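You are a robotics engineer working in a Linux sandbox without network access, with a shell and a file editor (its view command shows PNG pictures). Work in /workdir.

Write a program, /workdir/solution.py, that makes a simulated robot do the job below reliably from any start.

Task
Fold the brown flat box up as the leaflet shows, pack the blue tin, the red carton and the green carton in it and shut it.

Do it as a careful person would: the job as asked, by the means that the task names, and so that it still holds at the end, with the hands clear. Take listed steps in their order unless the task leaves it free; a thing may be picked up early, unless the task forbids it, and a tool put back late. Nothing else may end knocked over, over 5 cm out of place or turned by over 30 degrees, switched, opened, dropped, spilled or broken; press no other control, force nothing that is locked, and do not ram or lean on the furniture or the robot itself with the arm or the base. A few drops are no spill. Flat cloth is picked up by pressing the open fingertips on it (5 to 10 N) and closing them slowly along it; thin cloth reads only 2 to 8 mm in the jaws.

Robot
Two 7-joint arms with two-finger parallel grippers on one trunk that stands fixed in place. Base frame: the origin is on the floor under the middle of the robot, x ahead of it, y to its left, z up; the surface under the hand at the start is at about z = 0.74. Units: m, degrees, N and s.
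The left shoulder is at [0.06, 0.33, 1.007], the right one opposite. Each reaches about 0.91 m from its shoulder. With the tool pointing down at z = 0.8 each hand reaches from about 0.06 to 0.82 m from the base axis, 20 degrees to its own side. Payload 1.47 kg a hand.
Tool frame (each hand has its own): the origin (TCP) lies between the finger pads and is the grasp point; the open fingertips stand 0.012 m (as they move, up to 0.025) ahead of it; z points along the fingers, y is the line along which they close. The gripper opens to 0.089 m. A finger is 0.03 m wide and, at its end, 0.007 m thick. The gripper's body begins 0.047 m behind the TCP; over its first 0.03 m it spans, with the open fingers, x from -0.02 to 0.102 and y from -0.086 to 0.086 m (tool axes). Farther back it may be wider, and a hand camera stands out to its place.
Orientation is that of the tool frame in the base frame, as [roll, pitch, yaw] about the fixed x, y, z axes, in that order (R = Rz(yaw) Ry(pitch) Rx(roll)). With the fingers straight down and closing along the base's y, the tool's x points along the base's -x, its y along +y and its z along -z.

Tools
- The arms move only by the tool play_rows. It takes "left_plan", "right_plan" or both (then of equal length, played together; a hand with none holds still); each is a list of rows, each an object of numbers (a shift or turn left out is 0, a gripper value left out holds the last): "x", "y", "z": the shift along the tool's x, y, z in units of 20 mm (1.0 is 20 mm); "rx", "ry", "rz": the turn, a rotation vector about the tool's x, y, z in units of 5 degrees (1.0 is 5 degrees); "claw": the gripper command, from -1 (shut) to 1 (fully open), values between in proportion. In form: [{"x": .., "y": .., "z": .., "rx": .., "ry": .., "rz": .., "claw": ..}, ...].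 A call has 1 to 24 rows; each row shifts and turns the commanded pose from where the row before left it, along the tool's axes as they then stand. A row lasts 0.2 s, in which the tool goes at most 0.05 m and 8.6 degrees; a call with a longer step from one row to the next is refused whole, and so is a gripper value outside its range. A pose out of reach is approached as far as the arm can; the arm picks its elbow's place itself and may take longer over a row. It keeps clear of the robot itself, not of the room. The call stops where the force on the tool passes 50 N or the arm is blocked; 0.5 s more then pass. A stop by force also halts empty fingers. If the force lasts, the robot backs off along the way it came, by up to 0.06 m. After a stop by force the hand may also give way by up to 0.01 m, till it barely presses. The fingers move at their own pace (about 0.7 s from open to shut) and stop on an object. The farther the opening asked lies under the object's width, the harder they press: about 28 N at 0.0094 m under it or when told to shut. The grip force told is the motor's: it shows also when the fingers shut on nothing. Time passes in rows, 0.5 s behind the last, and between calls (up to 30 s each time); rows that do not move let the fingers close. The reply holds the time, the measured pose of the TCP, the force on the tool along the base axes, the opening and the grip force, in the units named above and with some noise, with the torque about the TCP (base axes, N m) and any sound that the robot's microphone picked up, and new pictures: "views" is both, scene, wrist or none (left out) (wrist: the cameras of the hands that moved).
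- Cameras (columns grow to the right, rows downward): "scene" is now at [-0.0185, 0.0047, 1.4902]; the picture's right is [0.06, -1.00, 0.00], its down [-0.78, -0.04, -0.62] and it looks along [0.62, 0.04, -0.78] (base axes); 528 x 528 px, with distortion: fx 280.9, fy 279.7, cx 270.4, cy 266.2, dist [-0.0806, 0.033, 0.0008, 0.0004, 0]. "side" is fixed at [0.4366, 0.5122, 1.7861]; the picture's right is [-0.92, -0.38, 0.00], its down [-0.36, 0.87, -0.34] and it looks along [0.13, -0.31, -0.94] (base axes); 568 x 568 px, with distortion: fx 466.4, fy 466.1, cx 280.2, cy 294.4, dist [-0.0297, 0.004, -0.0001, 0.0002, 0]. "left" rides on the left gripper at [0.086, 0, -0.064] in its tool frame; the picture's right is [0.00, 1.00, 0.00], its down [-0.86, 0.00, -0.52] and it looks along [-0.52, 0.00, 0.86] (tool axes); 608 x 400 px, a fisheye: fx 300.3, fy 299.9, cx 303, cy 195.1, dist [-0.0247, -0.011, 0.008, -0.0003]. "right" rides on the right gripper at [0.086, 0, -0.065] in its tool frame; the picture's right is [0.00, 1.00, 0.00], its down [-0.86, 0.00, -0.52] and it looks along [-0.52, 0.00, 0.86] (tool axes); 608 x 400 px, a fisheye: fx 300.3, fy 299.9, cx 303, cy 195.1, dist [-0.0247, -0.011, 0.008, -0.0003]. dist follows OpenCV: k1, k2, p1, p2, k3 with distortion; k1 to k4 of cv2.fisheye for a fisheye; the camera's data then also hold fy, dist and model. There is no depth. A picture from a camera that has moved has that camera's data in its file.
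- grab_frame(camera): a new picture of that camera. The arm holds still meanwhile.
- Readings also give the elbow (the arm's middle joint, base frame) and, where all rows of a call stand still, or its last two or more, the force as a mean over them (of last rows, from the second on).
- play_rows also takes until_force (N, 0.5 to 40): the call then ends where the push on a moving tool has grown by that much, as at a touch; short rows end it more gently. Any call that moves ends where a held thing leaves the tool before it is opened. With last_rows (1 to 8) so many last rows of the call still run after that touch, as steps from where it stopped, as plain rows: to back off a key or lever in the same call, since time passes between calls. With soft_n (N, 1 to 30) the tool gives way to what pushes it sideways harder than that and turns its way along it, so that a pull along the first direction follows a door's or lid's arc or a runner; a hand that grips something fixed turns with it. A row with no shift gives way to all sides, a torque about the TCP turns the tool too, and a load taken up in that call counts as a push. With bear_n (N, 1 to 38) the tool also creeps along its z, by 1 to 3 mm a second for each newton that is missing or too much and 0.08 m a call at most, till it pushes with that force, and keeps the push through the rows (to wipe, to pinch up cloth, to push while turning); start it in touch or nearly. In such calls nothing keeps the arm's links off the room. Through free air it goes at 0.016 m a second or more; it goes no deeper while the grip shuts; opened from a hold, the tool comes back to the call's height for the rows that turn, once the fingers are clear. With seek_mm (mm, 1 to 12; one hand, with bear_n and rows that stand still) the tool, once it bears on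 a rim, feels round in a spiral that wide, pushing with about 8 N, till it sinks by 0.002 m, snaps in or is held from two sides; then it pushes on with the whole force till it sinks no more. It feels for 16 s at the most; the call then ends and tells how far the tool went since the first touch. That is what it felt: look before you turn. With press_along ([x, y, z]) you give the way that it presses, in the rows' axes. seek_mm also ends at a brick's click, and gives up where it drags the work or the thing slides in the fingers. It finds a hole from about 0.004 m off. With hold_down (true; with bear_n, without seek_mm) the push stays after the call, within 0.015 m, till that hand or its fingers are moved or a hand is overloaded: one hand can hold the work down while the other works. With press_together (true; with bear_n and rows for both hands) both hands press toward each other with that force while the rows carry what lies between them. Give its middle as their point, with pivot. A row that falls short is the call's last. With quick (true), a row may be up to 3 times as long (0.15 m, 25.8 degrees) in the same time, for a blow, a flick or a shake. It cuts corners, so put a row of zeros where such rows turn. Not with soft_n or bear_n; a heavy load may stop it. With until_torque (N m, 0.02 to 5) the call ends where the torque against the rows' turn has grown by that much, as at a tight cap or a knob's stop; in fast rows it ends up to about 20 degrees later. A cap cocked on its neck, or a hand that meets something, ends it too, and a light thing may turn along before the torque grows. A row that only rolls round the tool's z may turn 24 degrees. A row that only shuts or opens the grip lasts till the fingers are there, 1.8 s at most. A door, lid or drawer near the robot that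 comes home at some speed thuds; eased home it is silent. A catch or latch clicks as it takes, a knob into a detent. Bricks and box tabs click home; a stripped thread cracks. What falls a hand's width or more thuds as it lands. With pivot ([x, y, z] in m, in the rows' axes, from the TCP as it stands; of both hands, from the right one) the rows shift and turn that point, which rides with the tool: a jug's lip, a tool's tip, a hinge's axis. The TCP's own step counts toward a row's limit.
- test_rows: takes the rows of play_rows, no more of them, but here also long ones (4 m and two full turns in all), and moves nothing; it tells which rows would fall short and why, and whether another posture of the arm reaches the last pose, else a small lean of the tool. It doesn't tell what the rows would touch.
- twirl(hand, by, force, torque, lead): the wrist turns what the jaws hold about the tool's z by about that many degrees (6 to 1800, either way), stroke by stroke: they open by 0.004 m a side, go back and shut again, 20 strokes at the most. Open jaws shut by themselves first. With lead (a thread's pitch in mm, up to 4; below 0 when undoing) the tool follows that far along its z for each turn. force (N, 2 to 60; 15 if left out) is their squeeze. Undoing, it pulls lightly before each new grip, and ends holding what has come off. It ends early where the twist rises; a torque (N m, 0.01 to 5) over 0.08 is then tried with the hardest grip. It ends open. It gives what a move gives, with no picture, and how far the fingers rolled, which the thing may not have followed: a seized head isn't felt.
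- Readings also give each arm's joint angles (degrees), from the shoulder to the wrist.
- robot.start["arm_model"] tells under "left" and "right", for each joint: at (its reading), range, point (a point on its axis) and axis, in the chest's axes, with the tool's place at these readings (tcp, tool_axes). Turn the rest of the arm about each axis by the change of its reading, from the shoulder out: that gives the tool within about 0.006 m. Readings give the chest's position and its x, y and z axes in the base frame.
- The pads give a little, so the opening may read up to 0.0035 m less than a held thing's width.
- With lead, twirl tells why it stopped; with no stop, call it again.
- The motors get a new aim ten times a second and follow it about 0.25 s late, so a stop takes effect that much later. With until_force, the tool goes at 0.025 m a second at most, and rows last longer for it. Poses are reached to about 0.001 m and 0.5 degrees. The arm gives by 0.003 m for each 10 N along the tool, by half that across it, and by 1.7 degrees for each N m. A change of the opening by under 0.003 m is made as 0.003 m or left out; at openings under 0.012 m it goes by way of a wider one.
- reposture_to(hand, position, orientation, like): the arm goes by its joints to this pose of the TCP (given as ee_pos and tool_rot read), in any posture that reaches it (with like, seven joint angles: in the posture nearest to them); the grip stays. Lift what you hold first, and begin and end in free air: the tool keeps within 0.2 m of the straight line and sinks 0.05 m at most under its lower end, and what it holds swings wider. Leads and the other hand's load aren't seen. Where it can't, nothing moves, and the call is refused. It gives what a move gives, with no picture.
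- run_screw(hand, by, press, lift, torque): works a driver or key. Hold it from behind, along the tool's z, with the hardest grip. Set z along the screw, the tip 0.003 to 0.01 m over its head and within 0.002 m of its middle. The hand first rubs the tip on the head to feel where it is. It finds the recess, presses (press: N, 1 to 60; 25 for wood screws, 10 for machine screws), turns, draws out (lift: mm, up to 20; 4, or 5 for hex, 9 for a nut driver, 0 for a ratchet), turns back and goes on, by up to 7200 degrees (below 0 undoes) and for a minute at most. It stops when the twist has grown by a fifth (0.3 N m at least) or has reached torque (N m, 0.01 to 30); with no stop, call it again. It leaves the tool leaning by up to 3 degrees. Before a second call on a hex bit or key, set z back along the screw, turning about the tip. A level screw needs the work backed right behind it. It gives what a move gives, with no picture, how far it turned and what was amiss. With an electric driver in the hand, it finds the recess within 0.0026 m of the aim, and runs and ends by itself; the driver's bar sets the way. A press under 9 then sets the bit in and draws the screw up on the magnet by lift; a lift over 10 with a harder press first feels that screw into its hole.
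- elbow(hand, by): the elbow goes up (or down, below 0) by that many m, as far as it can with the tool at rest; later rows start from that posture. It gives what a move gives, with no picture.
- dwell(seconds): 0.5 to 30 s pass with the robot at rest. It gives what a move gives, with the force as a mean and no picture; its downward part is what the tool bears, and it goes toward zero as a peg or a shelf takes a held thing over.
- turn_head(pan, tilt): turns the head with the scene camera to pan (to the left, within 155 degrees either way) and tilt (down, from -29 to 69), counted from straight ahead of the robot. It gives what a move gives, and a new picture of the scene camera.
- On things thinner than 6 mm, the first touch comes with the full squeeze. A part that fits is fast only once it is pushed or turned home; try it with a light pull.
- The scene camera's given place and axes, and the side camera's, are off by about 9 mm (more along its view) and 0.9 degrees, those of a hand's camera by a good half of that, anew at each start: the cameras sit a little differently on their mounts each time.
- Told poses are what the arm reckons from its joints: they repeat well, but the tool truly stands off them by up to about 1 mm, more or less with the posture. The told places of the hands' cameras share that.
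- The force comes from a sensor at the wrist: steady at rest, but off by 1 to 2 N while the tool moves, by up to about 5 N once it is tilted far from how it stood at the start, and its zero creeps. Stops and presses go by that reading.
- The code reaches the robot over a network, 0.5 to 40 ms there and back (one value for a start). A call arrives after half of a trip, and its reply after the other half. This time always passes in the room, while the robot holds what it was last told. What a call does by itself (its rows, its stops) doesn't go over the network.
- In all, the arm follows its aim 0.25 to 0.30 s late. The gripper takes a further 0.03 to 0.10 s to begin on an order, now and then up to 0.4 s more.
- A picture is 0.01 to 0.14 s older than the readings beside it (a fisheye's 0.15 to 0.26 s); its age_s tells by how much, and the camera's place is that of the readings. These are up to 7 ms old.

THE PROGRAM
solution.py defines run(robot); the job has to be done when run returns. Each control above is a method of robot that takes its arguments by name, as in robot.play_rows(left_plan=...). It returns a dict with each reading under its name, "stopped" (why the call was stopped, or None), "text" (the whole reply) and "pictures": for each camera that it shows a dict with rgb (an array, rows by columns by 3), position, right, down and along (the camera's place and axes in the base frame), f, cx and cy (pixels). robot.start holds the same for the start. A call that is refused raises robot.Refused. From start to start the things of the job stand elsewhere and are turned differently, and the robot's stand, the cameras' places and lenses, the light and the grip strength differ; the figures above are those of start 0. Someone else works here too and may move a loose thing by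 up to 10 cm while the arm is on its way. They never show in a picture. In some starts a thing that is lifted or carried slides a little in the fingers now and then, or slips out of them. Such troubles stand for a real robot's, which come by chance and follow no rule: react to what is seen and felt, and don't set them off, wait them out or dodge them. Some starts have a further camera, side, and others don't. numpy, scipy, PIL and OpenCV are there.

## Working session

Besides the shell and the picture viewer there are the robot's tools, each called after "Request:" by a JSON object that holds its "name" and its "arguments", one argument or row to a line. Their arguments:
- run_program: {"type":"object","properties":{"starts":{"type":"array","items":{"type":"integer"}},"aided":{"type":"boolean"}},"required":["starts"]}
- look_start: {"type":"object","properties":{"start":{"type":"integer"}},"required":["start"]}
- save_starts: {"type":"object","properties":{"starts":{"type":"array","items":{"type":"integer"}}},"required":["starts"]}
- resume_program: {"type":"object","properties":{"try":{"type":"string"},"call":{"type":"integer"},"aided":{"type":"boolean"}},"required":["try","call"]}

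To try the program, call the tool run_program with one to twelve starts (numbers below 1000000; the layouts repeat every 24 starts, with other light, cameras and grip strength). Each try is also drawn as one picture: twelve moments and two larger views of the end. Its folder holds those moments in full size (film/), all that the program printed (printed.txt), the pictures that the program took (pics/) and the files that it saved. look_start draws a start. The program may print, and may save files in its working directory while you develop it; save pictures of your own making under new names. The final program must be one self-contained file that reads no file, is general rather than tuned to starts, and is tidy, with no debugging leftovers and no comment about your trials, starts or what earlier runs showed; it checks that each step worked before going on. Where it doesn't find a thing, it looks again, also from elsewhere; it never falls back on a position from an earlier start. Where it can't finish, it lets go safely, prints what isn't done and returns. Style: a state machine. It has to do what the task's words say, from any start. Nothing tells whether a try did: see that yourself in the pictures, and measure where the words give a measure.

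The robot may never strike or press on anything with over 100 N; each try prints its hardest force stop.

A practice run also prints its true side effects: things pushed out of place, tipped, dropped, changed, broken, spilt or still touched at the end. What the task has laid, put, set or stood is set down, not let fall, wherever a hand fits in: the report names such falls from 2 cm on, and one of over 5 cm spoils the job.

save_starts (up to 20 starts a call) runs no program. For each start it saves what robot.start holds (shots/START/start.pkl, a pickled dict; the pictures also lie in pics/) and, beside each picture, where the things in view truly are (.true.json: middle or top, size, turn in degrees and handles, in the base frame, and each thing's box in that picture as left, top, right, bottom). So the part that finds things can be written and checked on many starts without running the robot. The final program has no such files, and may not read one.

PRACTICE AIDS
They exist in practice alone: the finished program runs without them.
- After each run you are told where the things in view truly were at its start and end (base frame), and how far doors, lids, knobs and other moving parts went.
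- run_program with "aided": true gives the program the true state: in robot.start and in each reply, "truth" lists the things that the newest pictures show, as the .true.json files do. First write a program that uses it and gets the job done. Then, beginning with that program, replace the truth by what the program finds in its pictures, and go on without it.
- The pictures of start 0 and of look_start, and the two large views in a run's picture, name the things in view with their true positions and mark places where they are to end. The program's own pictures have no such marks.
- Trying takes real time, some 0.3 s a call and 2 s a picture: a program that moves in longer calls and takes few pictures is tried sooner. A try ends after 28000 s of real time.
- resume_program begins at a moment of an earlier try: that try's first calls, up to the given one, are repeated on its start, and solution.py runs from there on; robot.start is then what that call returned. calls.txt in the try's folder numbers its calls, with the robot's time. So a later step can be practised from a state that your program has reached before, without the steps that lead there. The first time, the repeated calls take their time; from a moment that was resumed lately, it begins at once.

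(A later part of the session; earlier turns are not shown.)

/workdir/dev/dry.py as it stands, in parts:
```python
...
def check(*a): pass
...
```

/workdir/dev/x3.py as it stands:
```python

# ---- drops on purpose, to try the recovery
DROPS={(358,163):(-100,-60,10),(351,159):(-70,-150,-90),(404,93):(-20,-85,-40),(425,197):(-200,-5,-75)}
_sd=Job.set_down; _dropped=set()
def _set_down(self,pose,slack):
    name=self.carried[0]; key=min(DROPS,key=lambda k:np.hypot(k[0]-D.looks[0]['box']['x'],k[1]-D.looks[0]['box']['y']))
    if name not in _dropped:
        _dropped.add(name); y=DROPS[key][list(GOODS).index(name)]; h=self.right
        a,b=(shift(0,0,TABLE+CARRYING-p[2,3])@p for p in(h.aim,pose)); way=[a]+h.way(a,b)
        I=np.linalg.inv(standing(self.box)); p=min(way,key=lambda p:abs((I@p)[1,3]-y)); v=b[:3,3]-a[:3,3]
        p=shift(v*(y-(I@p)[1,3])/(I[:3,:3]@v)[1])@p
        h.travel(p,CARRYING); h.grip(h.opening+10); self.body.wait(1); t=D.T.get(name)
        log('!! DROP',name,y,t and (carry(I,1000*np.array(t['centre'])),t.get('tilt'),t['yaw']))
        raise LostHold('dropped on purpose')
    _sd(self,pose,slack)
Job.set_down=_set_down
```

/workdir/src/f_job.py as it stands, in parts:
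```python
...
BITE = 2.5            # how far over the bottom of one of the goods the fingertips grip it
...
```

```bash
cd /workdir
for s in 9 17 12; do ./LL 046_start$s 8 10 | head -52 | cut -c1-175; done
```

```text
## /workdir/runs/046_start9
== 8 raise the front wall call 104 try 0 real 493
105 move/travel t221 R[0.1 -207.7 11.3] F[0. -0.3 0.2] |
106 move/pry t223 R[0.2 -206.9 -0.1] F[-1.8 -1.9 6. ] |
107 move/pry t225 R[1. -198.9 0.1] F[-0. -4.5 3.7] |
108 move/pry t226 R[1. -198.8 0.2] F[-3.1 -11.3 7.1] |
109 move/pry t230 R[0.7 -167.6 63.2] F[0. 0.1 0. ] | FW=3 WT=3 IW=-2
110 move/pry t232 R[0.4 -206.4 63.1] F[-0.1 0.1 0.2] |
111 move/travel t233 R[0. -209.1 15.5] F[0. -0.3 0.3] |
112 move/push_up t234 R[0.2 -209.5 4.1] F[0.1 0.3 0.1] |
113 move/push_up t238 R[1.1 -98.6 83.2] F[0.6 -2.2 3. ] | FW=57 WT=55 IW=12
114 move/raise_fr t240 R[-0.2 -192.4 89.8] F[-0.6 0.1 0.3] | FW=24 WT=25 IW=1
115 move/travel t242 R[-0.1 -170.7 151.6] F[-0.1 0.1 0.1] w50.4 |
LOOK 4 88/0.71 x 348>347.5(-1.1) y 308>308.5(+0.5) yaw 12>12.2(+0.4) NS 74>76.1(+1.3) FS 74>75.9(+0.2) FW 40>38.5(+14.6)
== 9 bend the inner wall call 117 try 0 real 557
118 move/travel t246 R[-29.5 -172.2 73.3] F[-0.3 -0.1 1.8] w50.4 |
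119 move/bend_inn t248 R[-29.6 -141.1 49.1] F[0.2 -0.2 1.5] w50.4 |
120 move/grip t249 R[-29.9 -142.9 45.8] F[-0.5 -4.5 1.1] w2.9 | FW=33 WT=12 IW=-6
121 move/bend_inn t252 R[-30.2 -120.4 26.2] F[0.4 6.8 8.2] w3.2 | FW=-0 WT=101 IW=17
122 wait/bend_inn t257 l[-0.8 51.8 5.9] F[0.6 0.6 25.5] r[-30.2 -120.4 26.2] F[0.2 6.4 7.6] w3.2 |
123 move/bend_inn t259 R[-30.1 -114. 57.6] F[1.7 1.2 -3.3] w3.2 | FW=36 WT=64 IW=8 tilt1
124 move/grip t260 R[-29.6 -114.5 58.8] F[0.6 -0.4 0.2] w30.1 | FW=23
125 move/bend_inn t262 R[-30.3 -101.6 100.9] F[0.1 0.2 -0.4] w30.1 | FW=16 WT=58 IW=6
== 10 roll the front wall over call 125 try 0 real 602
126 move/travel t265 R[55.4 -126.6 70.3] F[-0.2 -0.5 1.7] w87.7 |
127 move/roll_ove t266 R[56.4 -108.1 57.6] F[-0.1 -5.5 3.1] w89.6 g2 | FW=18 WT=69
128 move/roll_ove t268 R[57.7 -61.6 68.6] F[-0.6 -4.1 7.3] w85.6 | FFE=97 FW=83 WT=59 NFE=97
129 move/roll_ove t271 R[56.6 -66.7 54.7] F[0.7 -2. 4.9] w62.4 g1 | FFE=92 FW=78 WT=64 NFE=92
130 move/coax t272 R[56.7 -67. 44.6] F[0.1 -0.9 9.1] w63.2 g2 | NS=81 FS=81 FFE=96 FW=75 WT=79 IW=10 NFE=97
131 move/coax t275 R[56.7 -66. 41.8] F[0.5 -1.5 7.9] w50.9 | NS=84 FS=84 FFE=103 FW=83 NFE=104
132 move/coax t276 R[56.7 -66.8 35.9] F[-0.2 -0.1 9.7] w51.5 g2 | NS=91 FS=91 FW=84 WT=91
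133 move/coax t282 R[56.7 -67.5 35.4] F[-2. -2.7 11.1] w46.1 g11 | FFE=102 WT=92 IW=13 NFE=102
134 move/coax t284 R[57.2 -69.4 39. ] F[-6.7 -7. 21.3] w44.0 g13 | IW=15
135 move/coax t284 R[57.2 -69.3 38.9] F[-6.7 -6.7 21.1] w44.0 g14 |
136 move/coax t287 R[57.6 -61. 45.9] F[-1. -0.9 4.5] w21.6 STOP stopped in row 4 (right hand): the held thing left the tool; | FFE=98 IW=12 NFE=98
137 move/coax t289 R[57.7 -62. 39.7] F[-1.9 5.6 28.5] w27.2 | FFE=97 WT=87 IW=28 NFE=97
138 move/coax t290 R[57.6 -63.6 31. ] F[4. 10.7 16.6] w22.7 | FFE=90 WT=72 IW=64 NFE=90
139 releas/coax t292 L[-0.2 51.6 33.1] F[0. 0.1 0. ] r[56.8 -64.2 32.8] F[-0.9 0.8 3.4] w18.9 STOP stopped in row 7 (right hand): the held thing left the tool; | WT=79 IW=51 b
140 move/coax t294 R[56.9 -63.3 35.2] F[0.5 1.3 3.3] w16.3 STOP stopped in row 2 (right hand): the held thing left the tool; | IW=46 box[-0.2 -7.9 -0. ]
141 move/coax t296 R[54.6 -77. 16.1] F[-0.3 1.6 3.1] w16.8 | NS=89 FW=87 WT=87 IW=52 box[ 0.6 -35.6 -3. ]
142 move/coax t297 R[54.8 -77.5 15.5] F[-0.3 1. 1.6] | FS=89 WT=85 IW=49 box[ 0.8 -44.1 -3.4]
143 move/coax t298 R[54.9 -78.4 15.3] F[-0.6 0.6 2.2] w17.6 | box[ 1.5 -53.9 -4. ]
144 move/coax t299 R[55.2 -79.4 5.9] F[0.1 0.7 2.2] w17.6 | WT=88 IW=54
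145 move/coax t300 R[54.8 -79.9 6.5] F[0. 0. 1.] | FS=83 FFE=84 FW=62 WT=67 IW=36 NFE=84 box[ 1.1 -59.2 -4.6]
146 move/coax t300 R[54.6 -79.9 7. ] F[-1.2 0.8 2.4] w12.8 | FS=81 FFE=82 FW=55 NFE=82
!! Trouble in 'roll the front wall over': the front wall is not doubled between the fingers
149 move/grip t304 R[54.4 -79.7 9.6] F[-0.1 0.1 0.1] w60.0 | NS=78 FS=79 FW=39 WT=58 IW=33
LOOK 5 407/0.68 x 358>361.8(-0.1) y 251>250.7(+0.6) yaw 7>7.9(+0.5) FW 90>38.8(-0.1) IW 122>36.0(+2.7)
== 10 roll the front wall over call 169 try 1 real 756
170 move/travel t342 L[-0.3 52.5 14. ] F[0.3 0.3 -0.2] | box[ 0.1 -0.7 -0.5]
171 feel/hold t343 L[0.6 52.6 7.8] F[-0.1 -0.4 0.7] TOUCH |
172 press/hold t344 L[0.7 52.6 5.7] F[0.3 0.2 23.6] |
## /workdir/runs/046_start17
== 8 raise the front wall call 104 try 0 real 498
105 move/travel t220 R[-0. -207.1 11.1] F[0. 0.2 0. ] |
106 move/pry t222 R[0.4 -206.7 0. ] F[-1.4 -1.1 5.3] |
107 move/pry t224 R[1. -198.7 0.2] F[-0.5 -5.9 5.9] |
108 move/pry t225 R[1. -198.7 0.2] F[-1.1 -9.5 6.4] |
109 move/pry t230 R[-0.1 -169. 64.5] F[0.4 0.2 -0.1] | FW=4 WT=-2
110 move/pry t231 R[-0.3 -206.9 63. ] F[-0.2 0.3 -0.2] |
111 move/travel t232 R[-0.5 -209. 14.9] F[0. 0.2 -0.1] |
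112 move/push_up t234 R[-0.4 -209. 3.3] F[0.2 0.4 0.1] |
113 move/push_up t238 R[0.1 -98.7 81.5] F[-0.2 -1.9 2.4] | FW=51 WT=61 IW=14 box[-0.3 0. 0.7]
114 move/raise_fr t240 R[-0.6 -192.3 88.4] F[-0. 0.4 -0.1] | FW=21 WT=28 IW=2
115 move/travel t242 R[0.2 -170.4 150.7] F[0. 0.2 -0.2] w50.0 |
LOOK 4 86/0.52 x 365>365.3(+0.3) y 300>300.4(+0.8) yaw 9>8.9(-0.4) NS 74>77.3(+1.7) FS 74>75.9(+0.4) FW 40>38.5(+17.7)
== 9 bend the inner wall call 117 try 0 real 560
118 move/travel t246 R[-29.8 -172.6 72.5] F[0.7 0.7 1. ] w50.0 |
119 move/bend_inn t247 R[-30.2 -141.4 47.9] F[0.7 0.8 1. ] w50.0 |
120 move/grip t248 R[-29.9 -143.8 45. ] F[-0.1 -4.3 1.1] w3.3 | FW=32 WT=14 IW=-6
121 move/bend_inn t251 R[-30.4 -120. 27. ] F[0.5 6.3 8.1] w3.0 | FW=-0 WT=100 IW=18
122 wait/bend_inn t257 l[0.3 52.2 6. ] F[0.5 0.8 26.2] r[-30.4 -120. 26.9] F[0.6 6.5 6.8] w3.0 | box[-0.5 -1.3 0.2]
123 move/bend_inn t259 R[-30.5 -114.1 57. ] F[-1.9 -0.2 -3.1] w3.0 | FW=35 WT=65 IW=8
124 move/grip t260 R[-29.6 -114.3 58.6] F[0.3 -0.8 0.2] w30.0 | FW=21 WT=67
125 move/bend_inn t261 R[-29.7 -101.7 100. ] F[-0.2 0.1 -0.4] w30.0 | FW=14 WT=57 IW=6
== 10 roll the front wall over call 125 try 0 real 608
126 move/travel t264 R[54.5 -126.2 69.9] F[0.7 1. 1. ] w87.7 |
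127 move/roll_ove t266 R[56.3 -107.9 57.2] F[0.6 -5.4 2.9] w89.2 g3 | WT=67
128 move/roll_ove t268 R[57. -61.7 67.9] F[0.7 -3.5 7. ] w85.8 | NFE=96 FW=83 WT=57 FFE=96
129 move/roll_ove t270 R[56.1 -66.8 57.7] F[0.9 -2. 8.1] w66.2 g19 | NFE=87 FW=75 WT=62 FFE=87
130 move/coax t272 R[56.1 -67.1 44.7] F[2.3 1.4 7.1] w69.2 g20 | NS=81 FS=80 NFE=93 FW=70 WT=78 IW=14 FFE=93
131 move/coax t272 R[56.1 -67. 44.4] F[2.3 1.5 6.9] w69.2 g20 |
132 move/coax t274 R[56.3 -69. 35.8] F[-2.7 -4.1 11.3] w52.5 g12 | NS=91 FS=91 NFE=102 FW=78 WT=89 IW=19 FFE=103
133 move/coax t275 R[56.4 -69.4 35.9] F[-4. -6.5 13. ] w47.7 g16 | NFE=104 FW=80 FFE=104
134 move/coax t277 R[57.2 -70.6 40.4] F[-7.8 -9.7 25.8] w44.0 g20 |
135 move/coax t278 R[57.4 -69.4 40.7] F[-7.7 -8.7 26.2] w41.4 g19 | FW=81
136 move/coax t280 R[57.7 -61.5 44.5] F[-1.5 6. 29.9] w26.3 |
137 move/coax t281 R[57.6 -60.6 45.3] F[-1.6 6.4 31.2] w17.8 |
138 releas/coax t283 L[0.2 52.5 33.1] F[0. 0.7 -0.3] r[57.6 -60.7 45.2] F[-2.2 5.7 31.6] w17.8 |
139 move/coax t284 R[57.6 -60.9 45.6] F[-0.2 9. 29.5] w17.0 | IW=21
140 move/coax t285 R[57.6 -61.2 46.4] F[0.6 10.2 29.3] | WT=88 box[ 0.4 -8.2 0.4]
141 move/coax t287 R[57.6 -59.3 51.1] F[-0.2 0.4 4.9] w18.1 | FS=90 NFE=89 FW=71 WT=93 IW=15 FFE=89
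142 move/coax t290 R[53.3 -82.7 2.4] F[-2.4 7.3 21.1] w17.8 | NS=89 FW=89 WT=88 IW=75 box[ -0.2 -38. -2.4]
143 move/coax t290 R[53.5 -82.1 2. ] F[-5. 5.6 32. ] w18.5 |
144 move/coax t296 R[54.5 -82. 2.6] F[-3.8 6.8 32. ] | FS=88 WT=80
145 move/coax t298 R[53.8 -81.5 3.5] F[-0.1 1. 1.6] w12.9 | WT=76 box[ 0.5 -46.8 -3.2]
!! Trouble in 'roll the front wall over': the front wall is not doubled between the fingers
148 move/grip t302 R[53.8 -82.3 6.4] F[-0.2 0.9 0.7] w59.9 | WT=74 IW=74 box[ 1.3 -71.6 -5.6]
LOOK 5 491/0.71 x 376>379.6(+1.0) y 207>206.8(+0.7) yaw -0>0.8(-0.3) FW 90>43.6(-0.9) IW 122>47.3(-2.3)
== 10 roll the front wall over call 167 try 1 real 762
168 move/travel t339 L[-0.4 53.9 14.7] F[-0.1 1. -0.6] | box[-1. -0.6 0.3]
169 feel/hold t341 L[-0.4 53.3 7.8] F[0.2 1.4 1.7] TOUCH |
170 press/hold t342 L[-0.4 53.5 5.9] F[0. 0.6 25. ] |
171 move/travel t346 R[54.5 -125.8 71.5] F[1. 0.5 1.5] w88.8 |
## /workdir/runs/046_start12
== 8 raise the front wall call 105 try 0 real 509
106 move/travel t229 R[0.8 -206.4 12. ] F[0.2 0.3 -0.1] |
107 move/pry t231 R[-0.2 -206.5 -0.1] F[-1.7 -1.2 5.5] |
108 move/pry t233 R[1. -198.6 -0.1] F[-2. -4.8 5.8] |
109 move/pry t234 R[1. -198.6 0. ] F[-3. -10.8 5.2] |
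110 move/pry t238 R[1.1 -171.6 64.4] F[-0.9 -6.9 3.1] | FW=26 WT=18 IW=14
111 move/pry t240 R[-0. -207.1 63.1] F[-0. 0.4 -0.5] | FW=5 WT=2 IW=-1
112 move/travel t241 R[0.2 -208.8 14.8] F[-0.2 0.2 -0.7] |
113 move/push_up t242 R[-0.1 -208.4 3. ] F[0.2 0.4 -0.6] |
114 move/push_up t247 R[0.5 -98.9 81.1] F[0.4 -1.9 0.8] | FFE=87 FW=81 WT=17 IW=6 NFE=87
115 move/raise_fr t249 R[0.1 -192.2 89.1] F[0.1 0.5 -0.6] | FFE=82 FW=38 WT=9 IW=1 NFE=82
116 move/travel t251 R[0.2 -170.3 150.4] F[0.4 0.4 -0.6] w49.9 |
LOOK 4 90/0.68 x 365>364.5(-0.3) y 301>301.2(+1.2) yaw 9>9.0(+0.0) NS 74>75.8(+1.0) FS 74>75.6(+0.6) FW 40>42.9(+5.4)
== 9 bend the inner wall call 118 try 0 real 573
119 move/travel t255 R[-29.6 -167.3 79.5] F[0.2 0.2 -0.7] w49.9 |
120 move/bend_inn t257 R[-30.3 -137.4 52.3] F[0.3 0.1 -0.7] w49.9 |
121 move/grip t259 R[-29.8 -136.4 51.4] F[1.4 -0.9 -0.7] w2.9 | FW=42 WT=4 IW=-4
122 move/bend_inn t262 R[-29.8 -127.7 22. ] F[-0.8 -4.1 3.9] w3.2 | FW=1 WT=23 IW=95
123 wait/bend_inn t267 l[0.2 52.5 5.8] F[0.8 0.5 27.3] r[-29.8 -127.7 21.6] F[-0.6 -3.8 3. ] w3.2 | IW=97
124 move/bend_inn t269 R[-30. -114.1 59. ] F[1. -1.7 -0.5] w2.9 | FW=45 WT=11 IW=53
125 move/grip t270 R[-30.2 -113.4 58.8] F[-0.3 0.2 -0.6] w29.9 | FW=33
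126 move/bend_inn t272 R[-29.8 -100.8 101.5] F[-0.1 0.5 -0.9] w29.9 | FW=23 IW=55
== 10 roll the front wall over call 126 try 0 real 621
127 move/travel t275 R[55. -125.7 70.8] F[-0.1 0.1 -0.7] w87.9 |
128 move/roll_ove t277 R[56.3 -103.7 58.4] F[0. 0.2 -1. ] w87.9 | FW=26
129 move/roll_ove t279 R[57.4 -64.6 65.4] F[-0.5 -6.2 0.9] w88.7 g3 | FFE=87 FW=80 NFE=86
130 move/roll_ove t282 R[57.4 -68.5 53.5] F[0.6 -3.5 -0.1] w61.5 g2 | FW=85 WT=10 IW=53 NFE=88
131 move/coax t283 R[57.1 -65.9 44.6] F[1.1 -0.1 5.6] w62.1 g3 | FFE=90 WT=11 IW=66 NFE=90
132 move/coax t285 R[57.5 -68.2 42.4] F[-1.8 -5.7 7.7] w50.8 g14 | WT=8 IW=79
133 move/coax t286 R[57.4 -64.3 38.8] F[0.6 -0.6 0.9] w48.1 STOP stopped in row 3 (right hand): the held thing left the tool; | FS=79 FFE=92 FW=90 WT=14 IW=81 NS=79
134 move/coax t288 R[57.3 -66.2 33.9] F[1.3 0.9 7.8] w49.3 g4 | IW=88
135 move/coax t289 R[57.4 -67.1 31.9] F[1.2 -0.3 7.4] w40.0 g25 | FS=81 FFE=89 IW=100 NS=81
136 move/coax t291 R[57.6 -67.8 33.2] F[0.2 -0.4 1.5] w34.5 g3 STOP stopped in row 4 (right hand): the held thing left the tool; | FS=82 WT=20 NS=82
137 move/coax t292 R[57.7 -67.1 29.1] F[0.2 0.9 11.3] w34.8 g3 | FFE=92 IW=104
138 move/coax t294 R[57.6 -69.7 27.1] F[-0.6 -1.6 10.4] w29.3 | FS=84 FFE=90 WT=23 IW=112 NS=84
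139 move/coax t295 R[58. -71.1 26.3] F[-1.2 -1. 14.2] w25.5 | WT=31
140 move/coax t296 R[58.1 -73.3 24.3] F[-1.4 -2.9 13.1] w21.5 | FS=86 WT=35 IW=118 NS=86
141 releas/coax t298 L[0. 52.4 33.8] F[0.4 0.3 0. ] r[58.3 -74.7 21.3] F[-1.4 -4.2 10.5] w18.0 | WT=38 IW=123
142 move/coax t299 R[57.6 -74.7 20.7] F[2.8 -0.3 5.8] w17.7 |
143 move/coax t301 R[57.3 -76.8 18.9] F[0.8 -2.6 5.7] w11.3 | FS=87 WT=52 NS=87 box[-0.5 0.3 -0.3]
144 move/coax t303 R[56.9 -76.9 19. ] F[1.1 -0.1 1.5] w17.1 | WT=43 IW=121 box[-1. -2.6 -0.3]
145 move/coax t304 R[55.1 -76.6 9.3] F[-0.3 -0.1 0.6] w17.7 STOP stopped in row 2 (right hand): the held thing left the tool; | WT=45 IW=122 box[-2.3 -2.4 -0.2]
146 move/coax t305 R[55.2 -77. 9.2] F[0. 1.5 1.2] w17.7 |
147 move/coax t306 R[54.8 -78.6 8.4] F[0.1 -0.2 -0.3] w9.3 | WT=56 IW=124 box[-2.6 -0.2 -0.3] tilt1
148 move/coax t308 R[55.3 -77. 8.9] F[-0.1 0.1 0.4] w16.5 | WT=49 IW=120 box[-2.1 -2.5 -0.2]
149 move/travel t313 L[-55.3 -76. 65.5] F[0.2 0.2 0.3] |
150 move/coax t314 L[-55.1 -75.7 55.6] F[0.2 0.2 0.3] STOP stopped in row 2 (right hand): the held thing left the tool; | WT=51 IW=122
151 move/coax t315 L[-55.1 -75.7 55.7] F[0.2 0.3 0.3] |
152 press/coax t316 L[-54.7 -75.9 51.4] F[-4.3 3. 24.1] | WT=70 IW=107 tilt1
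153 press/coax t318 L[-54.6 -75.7 51.5] F[-3.5 1.4 28.3] r[55.6 -79. 8.5] F[0.9 -2.2 -1.4] w11.3 |
154 press/coax t319 L[-54.5 -75. 51.4] F[-0.5 -0.6 25.1] r[55.6 -79. 8.5] F[0.7 -2.1 -1.2] w11.3 |
```

```bash
cd /workdir && for r in runs/041_* runs/044_* runs/045_start0 runs/045_start14 runs/046_*; do r=$(basename $r); echo "$r: $(./LL $r 8 9 | grep -E 'pry|push_up|raise_f|bend_inn' | sed -E 's/^[0-9]+ [a-z]+\/([a-z]{3})[a-z_]* t[0-9]+ //; s/(NFE|FFE|NS|FS)=[0-9]+ ?//g; s/box.*//' | awk '{a[NR]=$0} END{print a[3] "\n    " a[4] "\n    " a[5] " ||" a[7] "\n    " a[9] "\n    " a[11]}' | sed -E 's/R\[[^ ]+ /R[/; s/F\[[^ ]+ /F[/g' | tr -d '\n' | sed -E 's/ +/ /g' | cut -c1-330)"; done
```

```text
041_start16: R[-197.7 0.8] F[-10.8 6.5] | R[-171. 64.8] F[-7.6 3.7] | FW=25 WT=19 IW=14 R[-206.4 64.9] F[0.1 -0.1] | FW=5 WT=3 IW=-1 ||R[-0.1 -97.8 81.7] F[-2. 1.3] | FW=84 WT=13 IW=6 R[-137.1 52.5] F[-0.1 -0.3] w50.0 | l[-1. 51.5 6.1] F[0.7 25.4] r[-30. -127.9 21. ] F[-3.2 3.3] w3.2 |
041_start2: R[-198.5 -0.1] F[-9.4 4.5] | R[-171.9 65.3] F[-7. 3.4] | FW=28 WT=14 IW=13 R[-205.9 64.5] F[0.2 0. ] | FW=6 WT=-1 IW=-0 ||R[-0.4 -98.1 81.1] F[-1.6 1. ] | FW=86 WT=7 IW=6 R[-139.7 50.5] F[0.5 -0.2] w50.4 | l[-0.2 52.8 6.4] F[1. 25.1] r[-29.9 -127.9 21.5] F[-2.5 3. ] w3.1 | WT=8 IW=109
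041_start4: R[-198.1 -0.2] F[-10.5 5.2] | R[-172.1 64.1] F[-7.9 3.5] | FW=26 WT=15 IW=14 R[-206.7 63.6] F[-0.3 -0.3] | FW=6 WT=-0 IW=-1 ||R[-0.4 -98.5 81.4] F[-2.4 0.6] | FW=85 WT=9 IW=6 R[-138.3 51.4] F[0.1 0.8] w49.6 | l[1.1 52.3 6. ] F[0.4 26.3] r[-30.2 -126.9 23.2] F[-1.6 3. ] w3.2 |
041_start6: R[-199.1 0.2] F[-10.6 6.2] | R[-171.2 65. ] F[-6.8 3.5] | FW=25 WT=20 IW=14 R[-207.1 64.9] F[0.3 0. ] | FW=5 WT=4 IW=-0 ||R[-0. -99.7 81.7] F[-1.7 1.6] | FW=82 WT=14 IW=6 R[-138.7 51.8] F[0.1 0.3] w50.4 | l[0.8 52. 5.6] F[1.1 24.4] r[-30. -128.5 21.8] F[-4.7 3.6] w2.8 | WT=18 IW=100
044_start16: R[-197.7 0.6] F[-8.7 4. ] | R[-197.7 0.6] F[-9.9 4.4] | R[-171. 65.7] F[-7.6 3.7] | FW=27 WT=16 IW=14 ||R[-0.2 -208.6 3.5] F[0. 0.] | R[-192. 90.2] F[0.2 0. ] | FW=40 WT=3 IW=1 R[-127.5 22.3] F[-1.8 3.2] w3.2 | FW=2 WT=13 IW=104
044_start2: R[-198.9 -0.1] F[-10. 5.2] | R[-172.7 64.9] F[-7.1 3.6] | FW=28 WT=14 IW=13 R[-206.2 64.9] F[0.4 0. ] | FW=6 WT=-1 IW=-0 ||R[-0.2 -98.6 81.5] F[-1.9 0.9] | FW=86 WT=7 IW=6 R[-139. 51.2] F[0.7 0. ] w49.9 | l[1.1 52.3 6.6] F[1.4 25.1] r[-29.7 -127.7 20.5] F[-3.2 2.8] w3.1 | WT=8 IW=110
044_start4: R[-198.1 0.1] F[-11.9 7.6] | R[-171.7 63.6] F[-7. 2.8] | FW=25 WT=18 IW=14 R[-207.1 62.1] F[-0.2 -0.5] | FW=5 WT=3 IW=-1 ||R[-0.3 -98.9 81.8] F[-2.5 1.9] | FW=77 WT=25 IW=7 R[-137.4 52.1] F[0. 0.5] w50.0 | l[0.1 52.6 6. ] F[0.8 24.3] r[-30.5 -126.7 22.1] F[-3.5 5.4] w3.2 | WT=33 IW=86
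044_start6: R[-199. 0.4] F[-10.9 5.5] | R[-171.4 64.6] F[-5.4 2.1] | FW=24 WT=21 IW=14 R[-206.8 64.3] F[0.2 0. ] | FW=4 WT=4 IW=-1 ||R[-0.3 -98.1 81.8] F[-2. 1.7] | FW=80 WT=20 IW=7 R[-136.4 53.4] F[0.1 0.2] w50.4 | l[0.5 50.5 5.3] F[1.4 24.3] r[-30. -127.9 21.6] F[-3.6 3.7] w2.8 | WT=25 IW=93
045_start0: R[-198.3 0.2] F[-9.8 5.8] | R[-172. 63.5] F[-5.6 2.4] | FW=24 WT=19 IW=14 R[-207.4 61.8] F[1. -0.1] | FW=5 WT=3 IW=-1 ||R[-0.3 -99.2 80.3] F[-1.3 1.2] | FW=83 WT=12 IW=6 R[-138.4 50.8] F[0.7 -1.1] w50.0 | l[0.3 50.3 6.4] F[0.8 24.9] r[-29.7 -128.4 19.8] F[-2. 2.7] w3.3 | WT=13 IW=106
045_start14: R[-197.4 -1. ] F[-12.3 7.1] | R[-169.8 61.9] F[-6. 2.6] | FW=23 WT=22 IW=14 R[-206.7 61.2] F[0.3 0.5] | FW=4 WT=5 IW=-1 ||R[-0.7 -98.5 81.4] F[-1.8 0.8] | FW=82 WT=15 IW=6 R[-137.3 51.9] F[-0.4 0.7] w49.9 | l[-0.6 51.8 5.7] F[1.4 25.3] r[-30.4 -126.9 20.7] F[-3.5 3.8] w2.9 | WT=19 IW=99
046_start12: R[-198.6 0. ] F[-10.8 5.2] | R[-171.6 64.4] F[-6.9 3.1] | FW=26 WT=18 IW=14 R[-207.1 63.1] F[0.4 -0.5] | FW=5 WT=2 IW=-1 ||R[0.5 -98.9 81.1] F[-1.9 0.8] | FW=81 WT=17 IW=6 R[-137.4 52.3] F[0.1 -0.7] w49.9 | l[0.2 52.5 5.8] F[0.5 27.3] r[-29.8 -127.7 21.6] F[-3.8 3. ] w3.2 | IW=97
046_start15: R[-199. 0.1] F[-11.4 5.7] | R[-171.8 64.8] F[-7. 2.8] | FW=26 WT=18 IW=14 R[-207. 63.9] F[-0. -0.3] | FW=5 WT=3 IW=-1 ||R[0.5 -98.7 81.7] F[-2. 1.2] | FW=83 WT=12 IW=6 R[-138.5 51.9] F[0.1 -0.4] w50.5 | l[0.5 51. 5.8] F[1.2 25.5] r[-29.8 -128.6 21.2] F[-4.5 2.7] w2.7 | WT=16 IW=102
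046_start17: R[-198.7 0.2] F[-9.5 6.4] | R[-169. 64.5] F[0.2 -0.1] | FW=4 WT=-2 R[-206.9 63. ] F[0.3 -0.2] | ||R[0.1 -98.7 81.5] F[-1.9 2.4] | FW=51 WT=61 IW=14 R[-141.4 47.9] F[0.8 1. ] w50.0 | l[0.3 52.2 6. ] F[0.8 26.2] r[-30.4 -120. 26.9] F[6.5 6.8] w3.0 | 
046_start9: R[-198.8 0.2] F[-11.3 7.1] | R[-167.6 63.2] F[0.1 0. ] | FW=3 WT=3 IW=-2 R[-206.4 63.1] F[0.1 0.2] | ||R[1.1 -98.6 83.2] F[-2.2 3. ] | FW=57 WT=55 IW=12 R[-141.1 49.1] F[-0.2 1.5] w50.4 | l[-0.8 51.8 5.9] F[0.6 25.5] r[-30.2 -120.4 26.2] F[6.4 7.6] w3.2 |
```

```bash
cd /workdir && ./LL 046_start17 10 11 | sed -n '28,75p' | cut -c1-165; ./LL 046_start9 10 10 | sed -n '32,62p' | cut -c1-165
```

```text
169 feel/hold t341 L[-0.4 53.3 7.8] F[0.2 1.4 1.7] TOUCH |
170 press/hold t342 L[-0.4 53.5 5.9] F[0. 0.6 25. ] |
171 move/travel t346 R[54.5 -125.8 71.5] F[1. 0.5 1.5] w88.8 |
172 move/roll_ove t347 R[54.4 -103.2 58.4] F[0.9 0.7 1.3] w88.8 |
173 move/roll_ove t349 R[55.4 -63.7 65.3] F[0.8 -4.8 1.8] w88.8 | NFE=96 FW=81 WT=45 IW=45 FFE=97
174 move/roll_ove t352 R[55.4 -67.6 52.9] F[0.7 -3.2 2. ] w61.1 g1 | FW=86 WT=42
175 move/coax t353 R[54.6 -66.6 40.9] F[1.7 -0. 3.5] w61.1 g1 | NFE=88 FW=76 IW=49 FFE=89
176 move/coax t355 R[54.8 -70. 35.9] F[-0.4 -5.5 2.4] w47.4 g6 | NS=82 FS=82 FW=78 IW=64
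177 move/coax t356 R[54.9 -68.9 35.7] F[1.3 -0.6 2. ] w48.5 STOP stopped in row 1 (right hand): the held thing left the tool; | WT=46 IW=58
178 move/coax t357 R[54.7 -67.6 27.8] F[0.1 0.9 2.4] w48.1 | NS=86 FS=87 FW=81 WT=56 IW=63
179 move/coax t358 R[55.4 -68.6 25.3] F[-1.2 -2.4 2.8] w35.9 g4 | FW=84 IW=77
180 move/coax t359 R[54.5 -69.7 21. ] F[0.5 1.5 2.3] w34.0 STOP stopped in row 4 (right hand): the held thing left the tool; | NS=88 FS=88 FW=86 WT=66 IW=75
181 move/coax t360 R[54.4 -70.4 20.9] F[-0.9 2.4 1.7] w34.4 g1 |
182 move/coax t361 R[54.8 -71.7 19.4] F[-1.5 0. 0.9] w24.4 | NFE=89 FW=88 WT=69 IW=85
183 move/coax t362 R[55.1 -74.7 16. ] F[0. 2.5 1.2] w23.7 | WT=75 IW=86
184 move/coax t363 R[55. -75.2 15.3] F[0.4 1.3 0.4] w16.6 | IW=92
185 releas/coax t365 L[0.6 52.6 33.3] F[0.4 0.5 -0.4] |
186 move/coax t366 R[55.1 -76. 16.5] F[-0.3 0.3 -0.1] w16.6 | WT=77
187 move/coax t367 R[55.4 -76. 17.1] F[-0.2 0.1 0.4] w12.6 | FW=90 WT=70 IW=105 tilt1
188 move/coax t368 R[55.5 -76.3 16.9] F[-0.1 0.2 -0.2] w17.8 | IW=107 box[0. 1. 0.3]
189 move/coax t369 R[55.9 -77.7 7.9] F[0.2 0.5 0. ] w17.8 |
190 move/coax t370 R[55.5 -78.1 7.6] F[0. 0.3 -0.2] w9.2 | IW=109
191 move/coax t371 R[55.5 -78.1 7.5] F[0. 0.4 -0.3] w13.3 | WT=76 IW=102
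192 move/travel t376 L[-56. -75.5 66.1] F[0.2 0.7 -0.2] |
193 move/coax t376 L[-56.3 -75.7 56. ] F[0.2 0.7 0.1] |
194 press/coax t378 L[-56.6 -75.4 49.7] F[-4.9 3.2 25.5] ['heard: click, click'] | WT=91 IW=88 box[ 0.8 -0.2 0.1] tilt1
195 press/coax t379 L[-56.4 -75.1 49.4] F[-2.3 2.7 27.2] | WT=92 IW=87
196 press/coax t381 L[-56.6 -74.2 49.2] F[0. 0.9 25.5] | NS=90 FS=90 WT=94 IW=85
197 move/coax t382 R[54.8 -78. 8. ] F[0.1 0.4 0. ] w30.0 |
198 releas/latch t384 L[-56. -75.9 70.7] F[-0.1 0.4 -0.2] |
== 11 slide the tray call 198 try 0 real 883
SITE {'x': 404.0, 'y': 130.0, 'yaw': -6.0} brink 188.0
199 move/travel t387 L[60.8 220.4 131.1] F[-0.3 0.2 0.1] |
200 move/travel t390 R[-101.7 -14.9 20.4] F[0. 0.5 0.2] w45.1 |
201 move/grip t392 R[-101.9 -15.2 19.7] F[0. 0.5 -0.2] w3.0 | box[-0.5 -1.2 -0. ]
202 move/slide t394 R[-78.7 -80.8 19.6] F[0.2 0.1 0.2] w3.0 | box[ 23.9 -79.1 -6.9]
203 move/grip t395 R[-101.5 -14.7 20.3] F[-0.1 0.3 -0.1] w40.0 | box[ 0.1 -1.2 -0.1]
174 move/roll_ove t349 R[54.8 -103.8 58.7] F[-0.1 -0.5 1.9] w88.8 |
175 move/roll_ove t352 R[55.6 -63.6 65.5] F[-1.4 -6. 3.1] w89.3 | FFE=95 FW=82 WT=50 IW=31 NFE=96
176 move/roll_ove t354 R[55.7 -68.3 53.7] F[0.2 -3.5 2.3] w62.1 g1 | FW=85 WT=48
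177 move/coax t355 R[55.4 -65.9 41.9] F[-0.5 -0.5 5.1] w62.1 g2 | FFE=91 FW=81 IW=38 NFE=92
178 move/coax t357 R[55.5 -68.5 38.3] F[-1.5 -5.4 4. ] w52.0 g10 | NS=80 FFE=88 WT=39 IW=58 NFE=89
179 move/coax t358 R[55. -67.5 30.1] F[-0.6 0.2 4. ] w48.3 STOP stopped in row 3 (right hand): the held thing left the tool; | NS=86 FS=86 WT=66 IW=45
180 move/coax t359 R[55. -67.5 29.7] F[0.3 1. 4.4] w48.8 g3 |
181 move/coax t360 R[55. -69.5 27.1] F[0.3 -0.6 3.9] w36.5 g7 | FW=84 IW=61
182 move/coax t362 R[54.2 -69.6 21.6] F[0.4 2. 2.1] w35.2 STOP stopped in row 4 (right hand): the held thing left the tool; | NS=89 FS=89 FW=87 WT=82 IW=54
183 move/coax t363 R[54.3 -70.1 21.1] F[0.2 3.4 1.7] w35.5 g2 |
184 move/coax t364 R[54.3 -71.7 19.9] F[-2.1 0.3 1.6] w25.6 | FFE=90 WT=87 IW=64
185 move/coax t366 R[55.6 -72.5 18.9] F[-0.4 3.3 0.8] w23.7 STOP stopped in row 4 (right hand): the held thing left the tool; | FW=88 WT=93 IW=62
186 move/coax t366 R[55.8 -73.7 18.1] F[-1.7 2.6 4. ] w23.7 | WT=94
187 move/coax t368 R[55.8 -73.8 17.6] F[-1.6 2.7 3.6] w20.8 | IW=65
188 releas/coax t370 L[-0. 52.7 33.3] F[0.3 -0. -0.2] r[56.5 -75.1 17.5] F[-0.7 1.1 4.2] w20.8 |
189 move/coax t370 R[55.8 -77.5 18. ] F[0. 0.8 2.4] w20.8 | box[ 0.7 -3.8 -0.5]
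190 move/coax t372 R[56.1 -77.7 18. ] F[0.6 0.4 2.3] w20.8 |
191 move/coax t373 R[56.2 -78. 18.2] F[-0.4 -0. 0.5] w20.3 | WT=93 IW=67
192 move/coax t374 R[57.1 -77.1 17.1] F[-3. -2.8 14.7] w20.8 |
193 move/coax t374 R[57.2 -77.2 17. ] F[-3.6 -2.9 14.4] w20.3 |
194 move/coax t376 R[57.1 -76.9 17.2] F[-0.5 0.3 0.8] w20.0 | WT=90 IW=72
195 move/coax t376 R[57.4 -76.7 17. ] F[-6.3 -5.8 26.9] w20.0 |
!! Trouble in 'roll the front wall over': the front wall is not doubled between the fingers
198 move/grip t382 R[57.7 -76.3 22. ] F[-0.4 0.1 1.8] w60.0 | FW=87 WT=78 IW=54
LOOK 6 418/0.67 x 358>360.7(+0.0) y 246>246.5(+1.4) yaw 7>7.9(+0.5) FW 90>49.5(-1.8) IW 122>45.9(+3.5)
== 10 roll the front wall over call 217 try 2 real 937
218 move/travel t418 L[-0.5 53.8 14.9] F[-0.2 0.4 -0.4] | box[-0.3 -1.4 -0.6]
219 feel/hold t419 L[-0.4 53.5 8. ] F[-0.2 0.2 -0.3] TOUCH |
220 press/hold t421 L[-0.4 53.4 5.8] F[-0.4 0.4 23.2] |
221 move/travel t424 R[55. -126. 72.1] F[0.1 0.3 1.7] w88.8 |
222 move/roll_ove t426 R[55.5 -102.9 58.8] F[0.2 -0.2 1.2] w88.8 |
```

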